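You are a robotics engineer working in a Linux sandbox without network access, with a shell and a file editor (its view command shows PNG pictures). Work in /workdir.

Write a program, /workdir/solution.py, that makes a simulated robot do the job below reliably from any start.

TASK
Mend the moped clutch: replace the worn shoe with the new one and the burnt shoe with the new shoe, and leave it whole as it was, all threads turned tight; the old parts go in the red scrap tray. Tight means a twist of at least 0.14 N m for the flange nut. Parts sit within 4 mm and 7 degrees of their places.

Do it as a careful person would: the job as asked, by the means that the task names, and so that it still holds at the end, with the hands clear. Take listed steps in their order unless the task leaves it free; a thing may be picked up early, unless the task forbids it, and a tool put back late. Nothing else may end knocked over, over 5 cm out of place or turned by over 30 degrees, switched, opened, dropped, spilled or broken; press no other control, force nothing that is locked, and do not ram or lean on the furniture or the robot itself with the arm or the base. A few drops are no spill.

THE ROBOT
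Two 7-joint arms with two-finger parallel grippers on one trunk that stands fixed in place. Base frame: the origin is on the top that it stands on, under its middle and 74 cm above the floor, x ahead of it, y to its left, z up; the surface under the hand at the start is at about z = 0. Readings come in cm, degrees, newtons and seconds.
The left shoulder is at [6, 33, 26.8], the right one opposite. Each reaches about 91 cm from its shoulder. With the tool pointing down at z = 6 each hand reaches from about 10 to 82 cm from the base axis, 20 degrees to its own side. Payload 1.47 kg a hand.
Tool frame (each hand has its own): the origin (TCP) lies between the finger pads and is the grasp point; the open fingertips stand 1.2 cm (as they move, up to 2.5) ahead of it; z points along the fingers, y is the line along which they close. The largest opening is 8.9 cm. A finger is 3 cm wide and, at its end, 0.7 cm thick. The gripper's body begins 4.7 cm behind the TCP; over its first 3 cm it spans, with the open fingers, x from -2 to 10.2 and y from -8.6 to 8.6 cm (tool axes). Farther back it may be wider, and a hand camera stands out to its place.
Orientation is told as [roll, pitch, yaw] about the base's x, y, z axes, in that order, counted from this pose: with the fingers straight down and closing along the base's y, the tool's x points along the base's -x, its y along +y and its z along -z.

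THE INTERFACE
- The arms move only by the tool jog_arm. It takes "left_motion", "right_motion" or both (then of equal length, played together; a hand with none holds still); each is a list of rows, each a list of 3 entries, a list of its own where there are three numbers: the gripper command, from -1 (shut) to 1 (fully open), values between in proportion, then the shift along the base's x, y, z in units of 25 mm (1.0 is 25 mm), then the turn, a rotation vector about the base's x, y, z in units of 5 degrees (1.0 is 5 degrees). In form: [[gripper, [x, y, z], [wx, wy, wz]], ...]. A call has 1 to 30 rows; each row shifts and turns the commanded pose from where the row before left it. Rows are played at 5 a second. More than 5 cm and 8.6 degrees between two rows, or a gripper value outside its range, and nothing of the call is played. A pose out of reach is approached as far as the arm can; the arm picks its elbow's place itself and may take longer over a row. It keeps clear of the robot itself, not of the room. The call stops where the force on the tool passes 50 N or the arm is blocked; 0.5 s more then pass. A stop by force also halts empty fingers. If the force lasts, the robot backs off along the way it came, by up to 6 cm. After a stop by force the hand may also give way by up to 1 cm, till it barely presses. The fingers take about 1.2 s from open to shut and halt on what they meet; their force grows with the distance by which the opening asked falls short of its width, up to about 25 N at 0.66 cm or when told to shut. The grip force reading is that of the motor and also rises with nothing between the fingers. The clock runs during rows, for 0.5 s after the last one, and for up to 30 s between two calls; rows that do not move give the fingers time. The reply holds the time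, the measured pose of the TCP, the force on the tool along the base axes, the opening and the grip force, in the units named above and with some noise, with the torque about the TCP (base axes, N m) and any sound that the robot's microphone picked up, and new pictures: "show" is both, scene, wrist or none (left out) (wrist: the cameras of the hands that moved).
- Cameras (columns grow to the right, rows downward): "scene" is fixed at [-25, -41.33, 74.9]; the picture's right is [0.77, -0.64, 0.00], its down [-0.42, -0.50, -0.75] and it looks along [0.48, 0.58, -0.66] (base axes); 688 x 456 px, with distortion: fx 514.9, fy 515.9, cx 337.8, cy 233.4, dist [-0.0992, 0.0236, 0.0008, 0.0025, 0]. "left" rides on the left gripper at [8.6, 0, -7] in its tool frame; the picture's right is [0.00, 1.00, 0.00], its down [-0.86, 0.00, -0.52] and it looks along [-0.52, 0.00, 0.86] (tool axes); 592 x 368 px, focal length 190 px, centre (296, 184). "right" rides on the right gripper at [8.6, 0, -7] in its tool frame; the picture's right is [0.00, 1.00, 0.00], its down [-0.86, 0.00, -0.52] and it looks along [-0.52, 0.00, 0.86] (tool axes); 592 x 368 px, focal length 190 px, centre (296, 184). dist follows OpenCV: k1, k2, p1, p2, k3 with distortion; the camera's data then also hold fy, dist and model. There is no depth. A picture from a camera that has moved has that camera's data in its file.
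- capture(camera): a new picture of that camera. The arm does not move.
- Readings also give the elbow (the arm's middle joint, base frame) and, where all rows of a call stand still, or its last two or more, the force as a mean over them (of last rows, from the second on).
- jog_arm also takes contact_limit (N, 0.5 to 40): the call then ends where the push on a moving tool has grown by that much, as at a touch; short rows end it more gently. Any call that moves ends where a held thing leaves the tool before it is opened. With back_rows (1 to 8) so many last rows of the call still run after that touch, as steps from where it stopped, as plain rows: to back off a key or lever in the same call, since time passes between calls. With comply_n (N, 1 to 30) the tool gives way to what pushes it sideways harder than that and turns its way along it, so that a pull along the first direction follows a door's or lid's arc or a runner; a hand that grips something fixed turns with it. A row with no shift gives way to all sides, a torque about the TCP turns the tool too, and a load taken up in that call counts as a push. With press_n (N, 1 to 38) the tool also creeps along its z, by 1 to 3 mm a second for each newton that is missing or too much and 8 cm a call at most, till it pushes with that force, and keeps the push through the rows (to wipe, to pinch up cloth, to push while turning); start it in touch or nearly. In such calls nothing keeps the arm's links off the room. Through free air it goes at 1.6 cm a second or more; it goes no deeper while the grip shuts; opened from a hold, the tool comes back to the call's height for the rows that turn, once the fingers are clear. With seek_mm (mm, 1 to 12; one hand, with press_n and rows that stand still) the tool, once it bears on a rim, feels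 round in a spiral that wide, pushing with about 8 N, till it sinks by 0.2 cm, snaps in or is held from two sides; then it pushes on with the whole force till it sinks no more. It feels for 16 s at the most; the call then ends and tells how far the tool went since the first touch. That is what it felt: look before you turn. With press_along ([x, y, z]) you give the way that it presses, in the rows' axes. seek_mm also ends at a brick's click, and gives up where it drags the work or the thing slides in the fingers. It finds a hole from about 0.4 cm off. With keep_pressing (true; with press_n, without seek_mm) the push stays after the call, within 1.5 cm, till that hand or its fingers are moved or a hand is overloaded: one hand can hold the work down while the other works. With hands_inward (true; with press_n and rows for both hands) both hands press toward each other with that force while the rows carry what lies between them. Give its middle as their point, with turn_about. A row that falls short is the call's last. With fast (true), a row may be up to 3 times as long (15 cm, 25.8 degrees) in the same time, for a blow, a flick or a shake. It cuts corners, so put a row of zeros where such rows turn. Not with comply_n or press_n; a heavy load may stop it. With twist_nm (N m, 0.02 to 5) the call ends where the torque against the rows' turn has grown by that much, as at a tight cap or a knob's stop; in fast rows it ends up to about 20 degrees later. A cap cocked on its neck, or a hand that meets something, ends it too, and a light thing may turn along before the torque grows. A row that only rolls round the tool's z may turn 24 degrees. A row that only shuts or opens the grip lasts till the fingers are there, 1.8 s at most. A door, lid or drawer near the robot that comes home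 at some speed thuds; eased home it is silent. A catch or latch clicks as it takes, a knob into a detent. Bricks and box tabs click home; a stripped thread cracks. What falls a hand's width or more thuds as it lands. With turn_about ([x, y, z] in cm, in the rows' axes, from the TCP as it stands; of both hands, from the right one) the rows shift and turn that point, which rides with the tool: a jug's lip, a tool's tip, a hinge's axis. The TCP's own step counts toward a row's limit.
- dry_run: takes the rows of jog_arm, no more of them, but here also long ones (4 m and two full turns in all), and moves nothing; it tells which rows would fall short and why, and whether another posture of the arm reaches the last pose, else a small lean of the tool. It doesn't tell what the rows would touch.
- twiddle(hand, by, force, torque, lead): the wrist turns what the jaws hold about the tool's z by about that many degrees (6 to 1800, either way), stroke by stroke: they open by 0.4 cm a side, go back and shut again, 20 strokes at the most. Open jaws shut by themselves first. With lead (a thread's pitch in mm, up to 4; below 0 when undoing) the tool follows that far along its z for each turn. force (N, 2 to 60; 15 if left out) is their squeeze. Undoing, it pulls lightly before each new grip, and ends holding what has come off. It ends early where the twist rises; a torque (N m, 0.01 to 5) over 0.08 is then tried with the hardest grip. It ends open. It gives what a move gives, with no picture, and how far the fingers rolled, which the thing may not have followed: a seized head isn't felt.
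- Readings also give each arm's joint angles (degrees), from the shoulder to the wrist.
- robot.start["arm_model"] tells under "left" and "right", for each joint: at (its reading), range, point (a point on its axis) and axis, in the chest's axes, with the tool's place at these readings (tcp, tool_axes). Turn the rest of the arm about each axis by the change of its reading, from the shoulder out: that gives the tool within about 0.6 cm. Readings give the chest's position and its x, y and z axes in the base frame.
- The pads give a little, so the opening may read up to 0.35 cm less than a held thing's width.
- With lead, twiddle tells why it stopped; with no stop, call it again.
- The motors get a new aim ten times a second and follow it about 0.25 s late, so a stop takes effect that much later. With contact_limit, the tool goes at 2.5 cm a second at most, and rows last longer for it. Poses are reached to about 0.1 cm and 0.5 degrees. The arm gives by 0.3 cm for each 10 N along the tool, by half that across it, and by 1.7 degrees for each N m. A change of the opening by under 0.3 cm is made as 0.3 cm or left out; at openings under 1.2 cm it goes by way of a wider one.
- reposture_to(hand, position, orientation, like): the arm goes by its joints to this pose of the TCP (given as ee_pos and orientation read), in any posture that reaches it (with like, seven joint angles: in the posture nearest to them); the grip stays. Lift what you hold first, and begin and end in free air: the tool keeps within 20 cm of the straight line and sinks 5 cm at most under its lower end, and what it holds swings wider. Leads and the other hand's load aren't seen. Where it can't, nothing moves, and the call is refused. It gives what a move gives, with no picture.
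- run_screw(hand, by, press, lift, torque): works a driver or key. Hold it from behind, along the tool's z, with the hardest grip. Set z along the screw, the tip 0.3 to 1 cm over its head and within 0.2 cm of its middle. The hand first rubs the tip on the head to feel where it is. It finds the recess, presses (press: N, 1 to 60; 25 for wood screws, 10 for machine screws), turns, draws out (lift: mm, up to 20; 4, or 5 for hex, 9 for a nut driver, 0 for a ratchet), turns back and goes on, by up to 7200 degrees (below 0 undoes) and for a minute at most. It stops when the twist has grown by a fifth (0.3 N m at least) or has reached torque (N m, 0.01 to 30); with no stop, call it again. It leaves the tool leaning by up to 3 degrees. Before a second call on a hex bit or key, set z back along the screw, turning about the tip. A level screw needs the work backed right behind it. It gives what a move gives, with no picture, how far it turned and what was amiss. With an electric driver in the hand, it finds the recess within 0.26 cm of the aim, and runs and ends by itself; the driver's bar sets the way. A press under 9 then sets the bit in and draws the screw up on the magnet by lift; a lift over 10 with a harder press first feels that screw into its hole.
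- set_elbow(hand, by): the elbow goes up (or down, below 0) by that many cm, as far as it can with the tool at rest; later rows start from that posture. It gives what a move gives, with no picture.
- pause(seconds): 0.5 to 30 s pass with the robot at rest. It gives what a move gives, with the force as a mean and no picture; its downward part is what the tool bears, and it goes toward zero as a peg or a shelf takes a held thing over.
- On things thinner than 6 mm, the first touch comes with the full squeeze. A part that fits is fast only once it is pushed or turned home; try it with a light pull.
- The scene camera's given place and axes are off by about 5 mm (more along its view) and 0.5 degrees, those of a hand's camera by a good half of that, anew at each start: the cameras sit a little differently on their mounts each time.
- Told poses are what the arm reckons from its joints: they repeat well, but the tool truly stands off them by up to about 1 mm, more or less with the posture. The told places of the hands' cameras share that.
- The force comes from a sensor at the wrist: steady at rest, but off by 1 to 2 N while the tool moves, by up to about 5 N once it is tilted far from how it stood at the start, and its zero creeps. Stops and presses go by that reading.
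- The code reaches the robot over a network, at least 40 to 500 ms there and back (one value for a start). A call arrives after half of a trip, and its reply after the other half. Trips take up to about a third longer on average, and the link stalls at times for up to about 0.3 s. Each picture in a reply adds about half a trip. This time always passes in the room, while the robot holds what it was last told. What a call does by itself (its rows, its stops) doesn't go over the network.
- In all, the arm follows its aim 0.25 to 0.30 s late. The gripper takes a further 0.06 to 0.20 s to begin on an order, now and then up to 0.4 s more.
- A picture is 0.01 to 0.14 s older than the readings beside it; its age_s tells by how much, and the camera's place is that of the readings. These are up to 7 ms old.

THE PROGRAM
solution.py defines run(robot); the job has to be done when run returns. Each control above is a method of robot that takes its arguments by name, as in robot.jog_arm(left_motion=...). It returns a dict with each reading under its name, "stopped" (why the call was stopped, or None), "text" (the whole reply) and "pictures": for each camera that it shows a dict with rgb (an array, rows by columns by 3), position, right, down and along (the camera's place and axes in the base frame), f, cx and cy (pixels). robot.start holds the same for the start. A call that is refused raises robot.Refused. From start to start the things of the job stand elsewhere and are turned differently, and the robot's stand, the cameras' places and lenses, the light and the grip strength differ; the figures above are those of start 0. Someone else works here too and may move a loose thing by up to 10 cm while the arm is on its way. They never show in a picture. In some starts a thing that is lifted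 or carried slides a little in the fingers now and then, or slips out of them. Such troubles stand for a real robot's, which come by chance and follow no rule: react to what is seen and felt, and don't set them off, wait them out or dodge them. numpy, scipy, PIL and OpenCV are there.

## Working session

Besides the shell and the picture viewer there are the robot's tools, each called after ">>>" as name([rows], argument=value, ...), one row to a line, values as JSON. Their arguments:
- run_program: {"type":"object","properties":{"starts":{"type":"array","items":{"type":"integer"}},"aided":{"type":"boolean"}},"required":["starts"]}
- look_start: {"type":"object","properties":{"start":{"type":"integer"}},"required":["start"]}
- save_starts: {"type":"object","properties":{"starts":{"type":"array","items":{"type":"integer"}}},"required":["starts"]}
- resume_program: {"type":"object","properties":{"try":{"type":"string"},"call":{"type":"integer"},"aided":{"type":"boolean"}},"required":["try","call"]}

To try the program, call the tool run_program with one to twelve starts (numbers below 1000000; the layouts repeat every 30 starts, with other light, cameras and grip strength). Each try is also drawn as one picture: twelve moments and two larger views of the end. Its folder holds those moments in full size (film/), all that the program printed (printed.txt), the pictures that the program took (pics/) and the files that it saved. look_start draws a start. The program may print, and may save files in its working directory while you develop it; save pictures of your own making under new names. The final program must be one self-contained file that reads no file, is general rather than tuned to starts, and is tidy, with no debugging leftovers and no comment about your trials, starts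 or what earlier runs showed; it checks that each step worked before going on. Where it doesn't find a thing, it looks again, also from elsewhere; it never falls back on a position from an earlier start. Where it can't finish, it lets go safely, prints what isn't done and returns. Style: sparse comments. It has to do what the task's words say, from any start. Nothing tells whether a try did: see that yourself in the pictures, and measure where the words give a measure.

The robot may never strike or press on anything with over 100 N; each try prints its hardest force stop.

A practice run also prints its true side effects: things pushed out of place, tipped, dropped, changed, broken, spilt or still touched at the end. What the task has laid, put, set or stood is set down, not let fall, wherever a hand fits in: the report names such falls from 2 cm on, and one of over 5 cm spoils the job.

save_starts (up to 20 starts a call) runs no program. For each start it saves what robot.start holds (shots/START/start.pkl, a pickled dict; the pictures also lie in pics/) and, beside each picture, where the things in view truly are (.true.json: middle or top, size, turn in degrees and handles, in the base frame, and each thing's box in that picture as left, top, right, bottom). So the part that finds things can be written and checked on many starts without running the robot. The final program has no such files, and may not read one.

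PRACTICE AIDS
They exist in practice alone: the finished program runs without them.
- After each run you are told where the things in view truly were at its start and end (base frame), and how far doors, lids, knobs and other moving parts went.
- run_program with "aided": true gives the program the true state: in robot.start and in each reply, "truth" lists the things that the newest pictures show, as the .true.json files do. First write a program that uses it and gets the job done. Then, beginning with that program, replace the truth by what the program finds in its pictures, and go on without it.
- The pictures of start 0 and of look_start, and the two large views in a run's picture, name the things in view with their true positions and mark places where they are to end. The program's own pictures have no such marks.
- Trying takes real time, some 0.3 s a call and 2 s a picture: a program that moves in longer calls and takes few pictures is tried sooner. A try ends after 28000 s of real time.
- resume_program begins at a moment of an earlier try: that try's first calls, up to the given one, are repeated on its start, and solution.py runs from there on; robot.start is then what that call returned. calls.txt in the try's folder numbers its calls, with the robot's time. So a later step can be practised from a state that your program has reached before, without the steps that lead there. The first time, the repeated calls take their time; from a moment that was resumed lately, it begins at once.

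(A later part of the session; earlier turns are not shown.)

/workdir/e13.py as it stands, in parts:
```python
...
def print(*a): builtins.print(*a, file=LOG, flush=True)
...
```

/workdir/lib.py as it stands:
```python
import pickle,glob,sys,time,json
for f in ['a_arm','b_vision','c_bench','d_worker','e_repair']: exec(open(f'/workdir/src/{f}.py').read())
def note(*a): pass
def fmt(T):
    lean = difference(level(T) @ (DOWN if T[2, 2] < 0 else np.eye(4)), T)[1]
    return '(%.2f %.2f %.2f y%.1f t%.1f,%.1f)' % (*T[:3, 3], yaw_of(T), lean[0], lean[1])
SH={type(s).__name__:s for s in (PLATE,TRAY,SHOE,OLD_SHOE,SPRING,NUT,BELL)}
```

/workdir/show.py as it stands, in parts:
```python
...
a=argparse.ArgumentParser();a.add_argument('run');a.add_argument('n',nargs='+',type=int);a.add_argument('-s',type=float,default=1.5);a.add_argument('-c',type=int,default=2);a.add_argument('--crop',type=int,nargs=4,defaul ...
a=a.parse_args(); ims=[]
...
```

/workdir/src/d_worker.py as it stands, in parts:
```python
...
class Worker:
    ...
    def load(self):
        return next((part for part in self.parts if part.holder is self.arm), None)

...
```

>>> run_program(starts=[27,20,4,26,24,7], aided=true)

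```text
start 27: the program ran to its end; ended at 512 s after 207 calls; force stops 0; side effects: clutch worn1 was dropped, not set down; picture: runs/028_start27/film.png
truly, at the start (base frame, cm): new shoe middle [25.2, -1.8, 1.4], turned 154.0 degrees; new shoe middle [12.3, 21.4, 1.4], turned 68.0 degrees; blue shoe spring middle [14.3, 0.3, 5.9], turned 175.0 degrees; clutch bell middle [14.5, 3.0, 6.1], turned -90.0 degrees; flange nut middle [14.5, 3.0, 9.3], turned -90.0 degrees; worn shoe middle [16.4, 2.8, 4.9], turned -90.0 degrees; burnt shoe middle [12.6, 3.2, 4.9], turned 90.0 degrees; red scrap tray top [15.5, -16.5, 0.4], turned -90.0 degrees; clutch leaflet middle [43.6, 2.9, 13.3], turned -86.0 degrees; red plug cap middle [26.4, 43.8, 3.4], turned -90.0 degrees; long head nut middle [21.0, 40.6, 2.1], turned -90.0 degrees; red scrap tray middle [15.5, -16.5, 1.3], turned -90.0 degrees
truly, at the end (base frame, cm): new shoe middle [25.2, -1.8, 1.4], turned 154.0 degrees; new shoe middle [16.4, 2.9, 4.9], turned -89.0 degrees; blue shoe spring middle [26.0, 7.8, 0.5], turned 115.0 degrees; blue shoe spring middle [34.1, -26.1, 0.5], turned 175.0 degrees; clutch bell middle [36.1, 33.8, 2.5], turned -90.0 degrees; flange nut middle [22.0, 16.0, 0.7], turned -80.0 degrees; worn shoe middle [18.1, -15.5, 1.8], turned -60.0 degrees; burnt shoe middle [7.7, 14.8, 1.4], turned 14.0 degrees; red scrap tray top [15.5, -16.5, 0.4], turned -90.0 degrees; red scrap tray middle [15.5, -16.5, 1.3], turned -90.0 degrees; clutch leaflet middle [43.6, 2.9, 13.3], turned -86.0 degrees; hollow dowel middle [10.6, 40.6, 1.6], turned -90.0 degrees; thick washer middle [15.8, 40.6, 2.1], turned -90.0 degrees; hollow dowel middle [10.6, 45.0, 1.6],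 turned -90.0 degrees; thick washer middle [15.8, 45.0, 2.1], turned -90.0 degrees
FAILED Mishap('the burnt shoe is out of reach')

start 20: the program ran to its end; ended at 1131 s after 388 calls; force stops 0; side effects: none; picture: runs/028_start20/film.png
truly, at the start (base frame, cm): new shoe middle [30.3, 5.7, 1.4], turned -39.0 degrees; new shoe middle [3.8, 21.6, 1.4], turned 169.0 degrees; blue shoe spring middle [19.7, 5.7, 5.9], turned 175.0 degrees; blue shoe spring middle [19.3, 0.3, 5.9], turned 175.0 degrees; clutch bell middle [19.5, 3.0, 6.1], turned -90.0 degrees; flange nut middle [19.5, 3.0, 9.3], turned -90.0 degrees; worn shoe middle [21.4, 2.8, 4.9], turned -90.0 degrees; burnt shoe middle [17.6, 3.2, 4.9], turned 90.0 degrees; red scrap tray top [20.5, -16.5, 0.4], turned -90.0 degrees; clutch leaflet middle [50.1, -6.6, 13.3], turned -93.0 degrees; red scrap tray middle [20.5, -16.5, 1.3], turned -90.0 degrees; red plug cap middle [31.4, 43.8, 3.4], turned -90.0 degrees; long head nut middle [26.0, 40.6, 2.1], turned -90.0 degrees
truly, at the end (base frame, cm): new shoe middle [21.4, 2.9, 4.9], turned -89.0 degrees; new shoe middle [17.5, 3.2, 4.9], turned 90.0 degrees; blue shoe spring middle [19.6, 5.7, 5.9], turned 175.0 degrees; blue shoe spring middle [19.2, 0.3, 5.9], turned 175.0 degrees; clutch bell middle [19.5, 3.0, 6.1], turned -90.0 degrees; flange nut middle [19.5, 3.0, 9.3], turned -69.0 degrees; worn shoe middle [24.1, -16.5, 1.8], turned -44.0 degrees; burnt shoe middle [18.5, -17.4, 1.8], turned 151.0 degrees; red scrap tray top [20.5, -16.5, 0.4], turned -90.0 degrees; red scrap tray middle [20.5, -16.5, 1.3], turned -90.0 degrees; clutch leaflet middle [50.1, -6.6, 13.3], turned -93.0 degrees; thick washer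 middle [20.8, 40.6, 2.1], turned -90.0 degrees; hollow dowel middle [15.6, 40.6, 1.6], turned -90.0 degrees; long head nut middle [26.0, 40.6, 2.1], turned -90.0 degrees
END

start 4: the program ran to its end; ended at 1013 s after 443 calls; force stops 0; side effects: none; picture: runs/028_start4/film.png
truly, at the start (base frame, cm): new shoe middle [34.9, 8.2, 1.4], turned -37.0 degrees; new shoe middle [16.3, 25.6, 1.4], turned -87.0 degrees; blue shoe spring middle [24.7, 10.7, 5.9], turned 175.0 degrees; blue shoe spring middle [24.3, 5.3, 5.9], turned 175.0 degrees; clutch bell middle [24.5, 8.0, 6.1], turned -90.0 degrees; flange nut middle [24.5, 8.0, 9.3], turned -90.0 degrees; worn shoe middle [26.4, 7.8, 4.9], turned -90.0 degrees; burnt shoe middle [22.5, 8.2, 4.9], turned 90.0 degrees; red scrap tray top [25.5, -11.5, 0.4], turned -90.0 degrees; clutch leaflet middle [55.4, -1.2, 13.3], turned -89.0 degrees; red scrap tray middle [25.5, -11.5, 1.3], turned -90.0 degrees; red plug cap middle [36.4, 48.8, 3.4], turned -90.0 degrees; long head nut middle [31.0, 45.6, 2.1], turned -90.0 degrees; thick washer middle [25.8, 45.6, 2.1], turned -90.0 degrees; long head nut middle [31.0, 50.0, 2.1], turned -90.0 degrees; hollow dowel middle [20.6, 45.6, 1.6], turned -90.0 degrees
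truly, at the end (base frame, cm): new shoe middle [22.6, 8.1, 4.9], turned 91.0 degrees; new shoe middle [26.5, 7.8, 4.9], turned -90.0 degrees; blue shoe spring middle [24.8, 10.6, 5.9], turned 175.0 degrees; blue shoe spring middle [24.3, 5.2, 5.9], turned 175.0 degrees; clutch bell middle [24.5, 8.0, 6.1], turned -90.0 degrees; flange nut middle [24.5, 8.0, 9.3], turned -118.0 degrees; worn shoe middle [28.1, -10.6, 1.8], turned -59.0 degrees; burnt shoe middle [20.0, -10.5, 1.8], turned -60.0 degrees; red scrap tray top [25.5, -11.5, 0.4], turned -90.0 degrees; red scrap tray middle [25.5, -11.5, 1.3], turned -90.0 degrees; clutch leaflet middle [55.4, -1.2, 13.3], turned -89.0 degrees; thick washer middle [25.8, 45.6, 2.1], turned -90.0 degrees; hollow dowel middle [20.6, 45.6, 1.6], turned -90.0 degrees; long head nut middle [31.0, 45.6, 2.1], turned -90.0 degrees
END

start 26: the program ran to its end; ended at 919 s after 371 calls; force stops 0; side effects: none; picture: runs/028_start26/film.png
truly, at the start (base frame, cm): new shoe middle [18.8, 40.4, 1.4], turned -138.0 degrees; new shoe middle [33.7, 33.2, 1.4], turned -18.0 degrees; blue shoe spring middle [24.7, 15.7, 5.9], turned 175.0 degrees; blue shoe spring middle [24.3, 10.3, 5.9], turned 175.0 degrees; clutch bell middle [24.5, 13.0, 6.1], turned -90.0 degrees; flange nut middle [24.5, 13.0, 9.3], turned -90.0 degrees; worn shoe middle [26.4, 12.8, 4.9], turned -90.0 degrees; burnt shoe middle [22.6, 13.2, 4.9], turned 90.0 degrees; red scrap tray top [25.5, -6.5, 0.4], turned -90.0 degrees; red plug cap middle [36.4, 53.8, 3.4], turned -90.0 degrees; new spark plug middle [36.4, 61.6, 4.7], turned -90.0 degrees; long head nut middle [31.0, 55.0, 2.1], turned -90.0 degrees; long head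 nut middle [31.0, 50.6, 2.1], turned -90.0 degrees; clutch leaflet middle [52.8, 22.3, 13.3], turned -86.0 degrees; long head nut middle [31.0, 59.4, 2.1], turned -90.0 degrees; thick washer middle [25.8, 55.0, 2.1], turned -90.0 degrees
truly, at the end (base frame, cm): new shoe middle [22.5, 13.1, 4.9], turned 90.0 degrees; new shoe middle [26.4, 12.8, 4.9], turned -90.0 degrees; blue shoe spring middle [24.7, 15.7, 5.9], turned 175.0 degrees; blue shoe spring middle [24.2, 10.2, 5.9], turned 176.0 degrees; clutch bell middle [24.5, 13.0, 6.1], turned -90.0 degrees; flange nut middle [24.5, 13.0, 9.3], turned 82.0 degrees; worn shoe middle [28.1, -5.5, 1.8], turned -60.0 degrees; burnt shoe middle [20.5, -6.6, 1.8], turned -60.0 degrees; red scrap tray top [25.5, -6.5, 0.4], turned -90.0 degrees; red scrap tray middle [25.5, -6.5, 1.3], turned -90.0 degrees; clutch leaflet middle [52.8, 22.3, 13.3], turned -86.0 degrees; hollow dowel middle [20.6, 50.6, 1.6], turned -90.0 degrees; long head nut middle [31.0, 50.6, 2.1], turned -90.0 degrees
END

start 24: the program ran to its end; ended at 579 s after 216 calls; force stops 0; side effects: none; picture: runs/028_start24/film.png
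truly, at the start (base frame, cm): new shoe middle [13.0, 21.6, 1.4], turned -172.0 degrees; new shoe middle [30.2, 21.2, 1.4], turned -130.0 degrees; blue shoe spring middle [19.7, 10.7, 5.9], turned 175.0 degrees; clutch bell middle [19.5, 8.0, 6.1], turned -90.0 degrees; flange nut middle [19.5, 8.0, 9.3], turned -90.0 degrees; worn shoe middle [21.4, 7.8, 4.9], turned -90.0 degrees; burnt shoe middle [17.5, 8.2, 4.9], turned 90.0 degrees; red scrap tray top [20.5, -11.5, 0.4], turned -90.0 degrees; clutch leaflet middle [50.5, 8.6, 13.3], turned -89.0 degrees; red plug cap middle [31.4, 48.8, 3.4], turned -90.0 degrees; long head nut middle [26.0, 45.6, 2.1], turned -90.0 degrees; long head nut middle [26.0, 50.0, 2.1], turned -90.0 degrees; thick washer middle [20.8, 45.6, 2.1], turned -90.0 degrees; new spark plug middle [31.4, 56.6, 4.7], turned -90.0 degrees; thick washer middle [20.8, 50.0, 2.1], turned -90.0 degrees; long head nut middle [26.0, 54.4, 2.1], turned -90.0 degrees
truly, at the end (base frame, cm): new shoe middle [13.1, 22.3, 1.4], turned -178.0 degrees; new shoe middle [21.5, 7.8, 4.9], turned -91.0 degrees; blue shoe spring middle [31.9, 10.0, 0.5], turned 175.0 degrees; blue shoe spring middle [38.0, -18.0, 0.5], turned 175.0 degrees; clutch bell middle [30.1, 34.0, 2.5], turned -90.0 degrees; flange nut middle [34.1, 4.1, 0.7], turned -70.0 degrees; worn shoe middle [22.2, -11.8, 1.8], turned -75.0 degrees; burnt shoe middle [8.9, 16.0, 3.1], turned 137.0 degrees; red scrap tray top [20.5, -11.5, 0.4], turned -90.0 degrees; red scrap tray middle [20.5, -11.5, 1.3], turned -90.0 degrees; clutch leaflet middle [50.5, 8.6, 13.3], turned -89.0 degrees; thick washer middle [20.8, 45.6, 2.1], turned -90.0 degrees; long head nut middle [26.0, 45.6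, 2.1], turned -90.0 degrees
FAILED Mishap('the burnt shoe is out of reach')

start 7: the program ran to its end; ended at 964 s after 382 calls; force stops 0; side effects: none; picture: runs/028_start7/film.png
truly, at the start (base frame, cm): new shoe middle [0.4, 20.4, 1.4], turned -164.0 degrees; new shoe middle [22.1, 28.4, 1.4], turned 166.0 degrees; clutch bell middle [14.5, 8.0, 6.1], turned -90.0 degrees; flange nut middle [14.5, 8.0, 9.3], turned -90.0 degrees; worn shoe middle [16.4, 7.8, 4.9], turned -90.0 degrees; burnt shoe middle [12.6, 8.2, 4.9], turned 90.0 degrees; red scrap tray top [15.5, -11.5, 0.4], turned -90.0 degrees; clutch leaflet middle [47.3, 1.8, 13.3], turned -91.0 degrees; red plug cap middle [26.4, 48.8, 3.4], turned -90.0 degrees; new spark plug middle [26.4, 56.6, 4.7], turned -90.0 degrees; engine leaflet middle [46.4, 74.0, 13.3], turned -90.0 degrees; long head nut middle [21.0, 50.0, 2.1], turned -90.0 degrees; long head nut middle [21.0, 54.4, 2.1], turned -90.0 degrees; long head nut middle [21.0, 45.6, 2.1], turned -90.0 degrees; long head nut middle [21.0, 58.8, 2.1], turned -90.0 degrees; wooden peg board middle [18.8, 52.2, 1.2], turned -90.0 degrees
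truly, at the end (base frame, cm): new shoe middle [12.6, 8.1, 4.9], turned 90.0 degrees; new shoe middle [16.5, 7.8, 4.9], turned -90.0 degrees; blue shoe spring middle [14.7, 10.6, 5.9], turned 175.0 degrees; blue shoe spring middle [14.3, 5.2, 5.9], turned 176.0 degrees; clutch bell middle [14.5, 8.0, 6.1], turned -90.0 degrees; flange nut middle [14.5, 8.0, 9.3], turned 82.0 degrees; worn shoe middle [16.5, -13.4, 1.8], turned -60.0 degrees; burnt shoe middle [10.5, -10.7, 1.8], turned -75.0 degrees; red scrap tray top [15.5, -11.5, 0.4], turned -90.0 degrees; red scrap tray middle [15.5, -11.5, 1.3], turned -90.0 degrees; clutch leaflet middle [47.3, 1.8, 13.3], turned -91.0 degrees; hollow dowel middle [10.6, 45.6, 1.6], turned -90.0 degrees
END
```

```bash
cd /workdir && for s in 27 24; do sed -n '/scrapping the burnt/,$p' runs/028_start$s/log.txt | cut -c1-190 | head -32; echo; done; grep -c "" runs/028_start*/log.txt; grep -H "DROPPED\|missed\|moved\|BAD\|STOP\|SOUND" runs/028_start*/log.txt | sed 's/runs.028_//; s/.log.txt//' | cut -c1-150
```

```text
[177 466] ===== 9 scrapping the burnt shoe real 438
[178 466]    short:  11: the arm would meet the robot's body; short by 0.7 cm and 5.0 degr
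[179 466]    short:  14: the arm would meet the robot's body; short by 0.7 cm and 5.0 degr
[180 466]    short:  14: the arm would meet the robot's body; short by 0.7 cm and 5.0 degr
[182 473]    at (11.65 0.64 12.64 y-113.9 t0.1,0.2) [ 60. -20.  21. 154.  10.  45. 138.]
[183 473] refit clutch ok n81 1.00 d[-0.01 -0.01 -0.01] r[ 0.  0. -0.]
[183 473] refit burnt shoe ok n106 0.83 d[-0.03 -0.   -0.04] r[-0.3 -1.  -0.2]
[189 485] swung True 0.18 0.48 (8.10 4.38 8.10 y-159.0 t-0.0,-0.2) (8.07 4.38 8.04 y-158.9 t0.0,0.0) [ 2.8  1.  -1.4]
[193 490]    at (10.03 7.47 12.17 y-152.5 t-0.0,0.2) [ 67. -36.  16. 166.  12.  49.  99.]
[193 490] approach burnt shoe 25.28 [1] (10.04 7.49 6.24 y-152.3 t0.0,0.0)
[194 490] refit clutch ok n80 0.99 d[-0.   -0.01 -0.01] r[ 0.  0. -0.]
[194 490] refit burnt shoe ok n82 0.70 d[-0.07 -0.02 -0.01] r[ 0.   0.  -0.1]
[197 498] gripped burnt shoe 3.0 -0.03 [1.3 1.1 0.4]
[200 502]    STOP stopped in row 5 (left hand): the held thing left the tool; the comman [9.96, 7.38, 14.77] 0.0
[200 502] DROPPED burnt shoe (11.68 4.12 12.06 y44.8 t-0.1,-0.0) 0.0
[203 508]    at (11.67 4.13 19.01 y101.1 t0.2,0.0) [ 89. -34.  -9. 153.  -6.  60.   5.]
[206 512]    at (11.66 4.12 19.03 y-168.7 t0.1,0.0) [ 70. -34.   8. 153.   5.  60.  86.]
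[207 512] refit burnt shoe BAD n32 0.54 d[0.08 0.42 0.  ] r[0.  0.  0.4]
[207 512]    moved burnt shoe (11.68 4.12 0.00 y44.8 t0.0,0.0) (26.00 -0.11 0.00 y153.8 t0.0,0.0)
[207 512] FAILED Mishap('the burnt shoe is out of reach') [('run', 1307), ('persist', 1223), ('remove_shoe', 1158), ('fetch', 918), ('pick', 885), ('approach', 862)]

[186 517] ===== 9 scrapping the burnt shoe real 458
[188 520]    at (16.81 5.52 12.52 y66.4 t0.2,-0.1) [ 81. -26. -13. 160.  -8.  46. -39.]
[189 520] refit clutch ok n64 0.81 d[0.01 0.08 0.03] r[ 0.  0. -0.]
[189 520] refit burnt shoe ok n93 0.92 d[ 0.02 -0.08 -0.02] r[-0.1 -1.   0.1]
[195 534] swung True -0.1 0.48 (13.22 9.31 8.16 y21.0 t0.1,0.3) (13.24 9.31 8.09 y21.2 t0.0,0.0) [-3.9 -1.7  1.2]
[199 545]    at (15.24 12.39 12.30 y-152.4 t0.2,0.1) [ 50. -47.  19. 171.  17.  55.  81.]
[199 545] approach burnt shoe 23.55 [1] (15.21 12.43 6.29 y-152.3 t0.0,0.0)
[200 545] refit clutch ok n78 1.00 d[-0.   -0.06 -0.05] r[ 0.   0.  -0.1]
[200 545] refit burnt shoe ok n81 0.69 d[-0.05 -0.05 -0.01] r[0.  0.  0.8]
[203 554] gripped burnt shoe 3.0 0.02 [-1.8 -2.   1.2]
[206 559]    STOP stopped in row 6 (left hand): the held thing left the tool; the comman [15.83, 9.23, 13.76] 0.0
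[206 559] DROPPED burnt shoe (16.68 5.64 11.02 y30.6 t-0.0,0.1) 0.0
[209 569]    at (16.70 5.71 19.03 y21.3 t-0.1,-0.0) [ 89. -36. -19. 153. -13.  61. -79.]
[212 574]    at (16.69 5.68 19.04 y111.3 t0.1,-0.1) [ 70. -33.  -1. 153.  -1.  60.   0.]
[215 578]    at (16.73 5.71 19.04 y-158.9 t0.1,0.1) [ 52. -35.  16. 153.  10.  61.  81.]
[216 578] refit burnt shoe BAD n15 0.32 d[-0.11  0.03  0.  ] r[0.  0.  1.9]
[216 578]    moved burnt shoe (16.68 5.64 0.00 y30.6 t0.0,0.0) (21.94 9.09 0.00 y-49.3 t0.0,0.0)
[216 578] FAILED Mishap('the burnt shoe is out of reach') [('run', 1307), ('persist', 1223), ('remove_shoe', 1158), ('fetch', 918), ('pick', 885), ('approach', 862)]

runs/028_start20/log.txt:254
runs/028_start24/log.txt:131
runs/028_start26/log.txt:252
runs/028_start27/log.txt:122
runs/028_start4/log.txt:284
runs/028_start7/log.txt:244
start24:[206 559]    STOP stopped in row 6 (left hand): the held thing left the tool; the comman [15.83, 9.23, 13.76] 0.0
start24:[206 559] DROPPED burnt shoe (16.68 5.64 11.02 y30.6 t-0.0,0.1) 0.0
start24:[216 578] refit burnt shoe BAD n15 0.32 d[-0.11  0.03  0.  ] r[0.  0.  1.9]
start24:[216 578]    moved burnt shoe (16.68 5.64 0.00 y30.6 t0.0,0.0) (21.94 9.09 0.00 y-49.3 t0.0,0.0)
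start26:[56 269]    STOP stopped in row 16 (left hand): the held thing left the tool; the comma [43.94, -7.94, 9.53] 0.0
start26:[56 269] DROPPED bell (44.00 -7.97 3.54 y-0.2 t-0.2,-0.2) 0.0
start26:[117 364] refit worn shoe BAD n71 0.55 d[ 0.07 -0.01 -0.  ] r[0.  0.  0.3]
start26:[135 398] missed new shoe 0.0 -0.01
start26:[140 403] refit new shoe BAD n11 0.06 d[-0.21 -0.12  0.  ] r[ 0.  0. -2.]
start26:[140 403]    moved new shoe (32.84 31.32 0.02 y-18.2 t0.0,0.0) (32.69 38.82 0.00 y-22.6 t0.0,0.0)
start26:[152 419]    STOP stopped in row 7 (left hand): the held thing left the tool; the comman [35.3, 38.23, 11.51] 0.0
start26:[152 419] DROPPED new shoe (33.40 35.07 8.78 y-38.6 t0.0,-0.1) 0.0
start26:[162 433] refit new shoe BAD n116 0.69 d[-0.6   0.71 -0.  ] r[ 0.   0.  -0.8]
start26:[162 433]    moved new shoe (33.40 35.07 0.00 y-38.6 t0.0,0.0) (32.80 35.79 0.00 y-15.2 t0.0,0.0)
start26:[170 448]    STOP stopped in row 7 (left hand): the held thing left the tool; the comman [34.89, 34.72, 9.4] 0.0
start26:[170 448] DROPPED new shoe (33.10 31.50 6.68 y-35.9 t0.0,-0.1) 0.0
start26:[180 462] refit new shoe BAD n37 0.21 d[0.23 0.52 0.  ] r[0.  0.  3.2]
start26:[180 462]    moved new shoe (33.10 31.50 0.00 y-35.9 t0.0,0.0) (32.85 34.38 0.00 y-8.4 t0.0,0.0)
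start26:[259 604] held new shoe BAD n72 0.60 d[ 0.19 -0.2   0.02] r[-0.2  0.3  5.5]
start26:[259 604] held new shoe BAD n54 0.47 d[-0.22 -0.09 -0.14] r[-1.1  4.2  2. ]
start26:[259 604] held new shoe BAD n54 0.45 d[ 0.36 -0.23 -0.03] r[ 0.1 -2.5  3.5]
start26:[259 604] held new shoe BAD n56 0.47 d[ 0.26 -0.22  0.01] r[ 0.9 -1.2  4.9]
start26:[259 604] held new shoe BAD n40 0.34 d[-0.04 -0.18  0.32] r[-0.2  4.8  2.2]
start26:[259 604] held new shoe BAD n44 0.37 d[ 0.23 -0.31  0.28] r[-0.1 -8.9  0.8]
start26:[259 604] held new shoe BAD n44 0.38 d[ 0.7  -0.23 -0.28] r[-0.3 -1.9  2.6]
start26:[259 604] held new shoe BAD n31 0.28 d[ 0.67 -0.13 -0.35] r[0.4 6.5 1.8]
start26:[259 604] held new shoe BAD n36 0.32 d[ 0.83 -0.24 -0.26] r[-0.  -5.3  2.1]
start26:[259 604] held new shoe BAD n26 0.23 d[ 0.77 -0.11  0.22] r[-1.  -0.2 -0.5]
start26:[259 604] held new shoe BAD n22 0.20 d[ 0.67 -0.03  0.02] r[ 0.6 10.9  0.7]
start26:[259 604] held new shoe BAD n30 0.27 d[ 0.52 -0.12  0.2 ] r[  0.9 -11.6   0. ]
start26:[259 604] held new shoe BAD n57 0.50 d[-0.63 -0.11  0.04] r[-0.7  3.2 -1.8]
start26:[259 604] held new shoe BAD n53 0.54 d[-0.78  0.05 -0.18] r[-0.4  7.9 -1.1]
start27:[119 372] missed new shoe 4.16 3.2
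start27:[200 502]    STOP stopped in row 5 (left hand): the held thing left the tool; the comman [9.96, 7.38, 14.77] 0.0
start27:[200 502] DROPPED burnt shoe (11.68 4.12 12.06 y44.8 t-0.1,-0.0) 0.0
start27:[207 512] refit burnt shoe BAD n32 0.54 d[0.08 0.42 0.  ] r[0.  0.  0.4]
start27:[207 512]    moved burnt shoe (11.68 4.12 0.00 y44.8 t0.0,0.0) (26.00 -0.11 0.00 y153.8 t0.0,0.0)
start4:[180 451] refit clutch BAD n53 0.64 d[-0.    0.05 -0.04] r[0. 0. 0.]
start7:[158 437] refit new shoe BAD n52 0.30 d[-0.04 -0.27  0.  ] r[0. 0. 1.]
start7:[158 437]    moved new shoe (26.03 -26.03 0.00 y-164.7 t0.0,0.0) (25.85 -26.53 0.00 y-158.4 t0.0,0.0)
```

```bash
cd /workdir && python show.py 028_start27 204 207 -s 1.3 --crop 46 0 546 330 --raw && cp v/m.png v/a.png && python show.py 028_start24 213 216 -s 1.3 --crop 46 0 546 330 --raw && python -c "
import cv2,numpy as np
cv2.imwrite('v/m.png',np.vstack([cv2.imread('v/a.png'),cv2.imread('v/m.png')]))"; python - <<'E'
import pickle
for r,n in (('028_start27',207),('028_start24',216)):
    t=pickle.load(open(f'/workdir/runs/{r}/c{n}.pkl','rb'))[5]
    print(type(t), [x for x in (t if isinstance(t,list) else t['things']) if 'burnt' in x['name']])
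E
```

```text
<class 'list'> [{'name': 'burnt shoe', 'centre': [7.7, 14.8, 1.4], 'size': [9.4, 6.2, 2.8], 'yaw': 14.0, 'tilt': 0, 'foot_top_z': [0.0, 2.8]}]
<class 'list'> [{'name': 'burnt shoe', 'centre': [8.9, 16.0, 3.1], 'size': [9.4, 6.2, 2.8], 'yaw': 137.0, 'tilt': 90, 'foot_top_z': [-1.2, 7.5]}]
```

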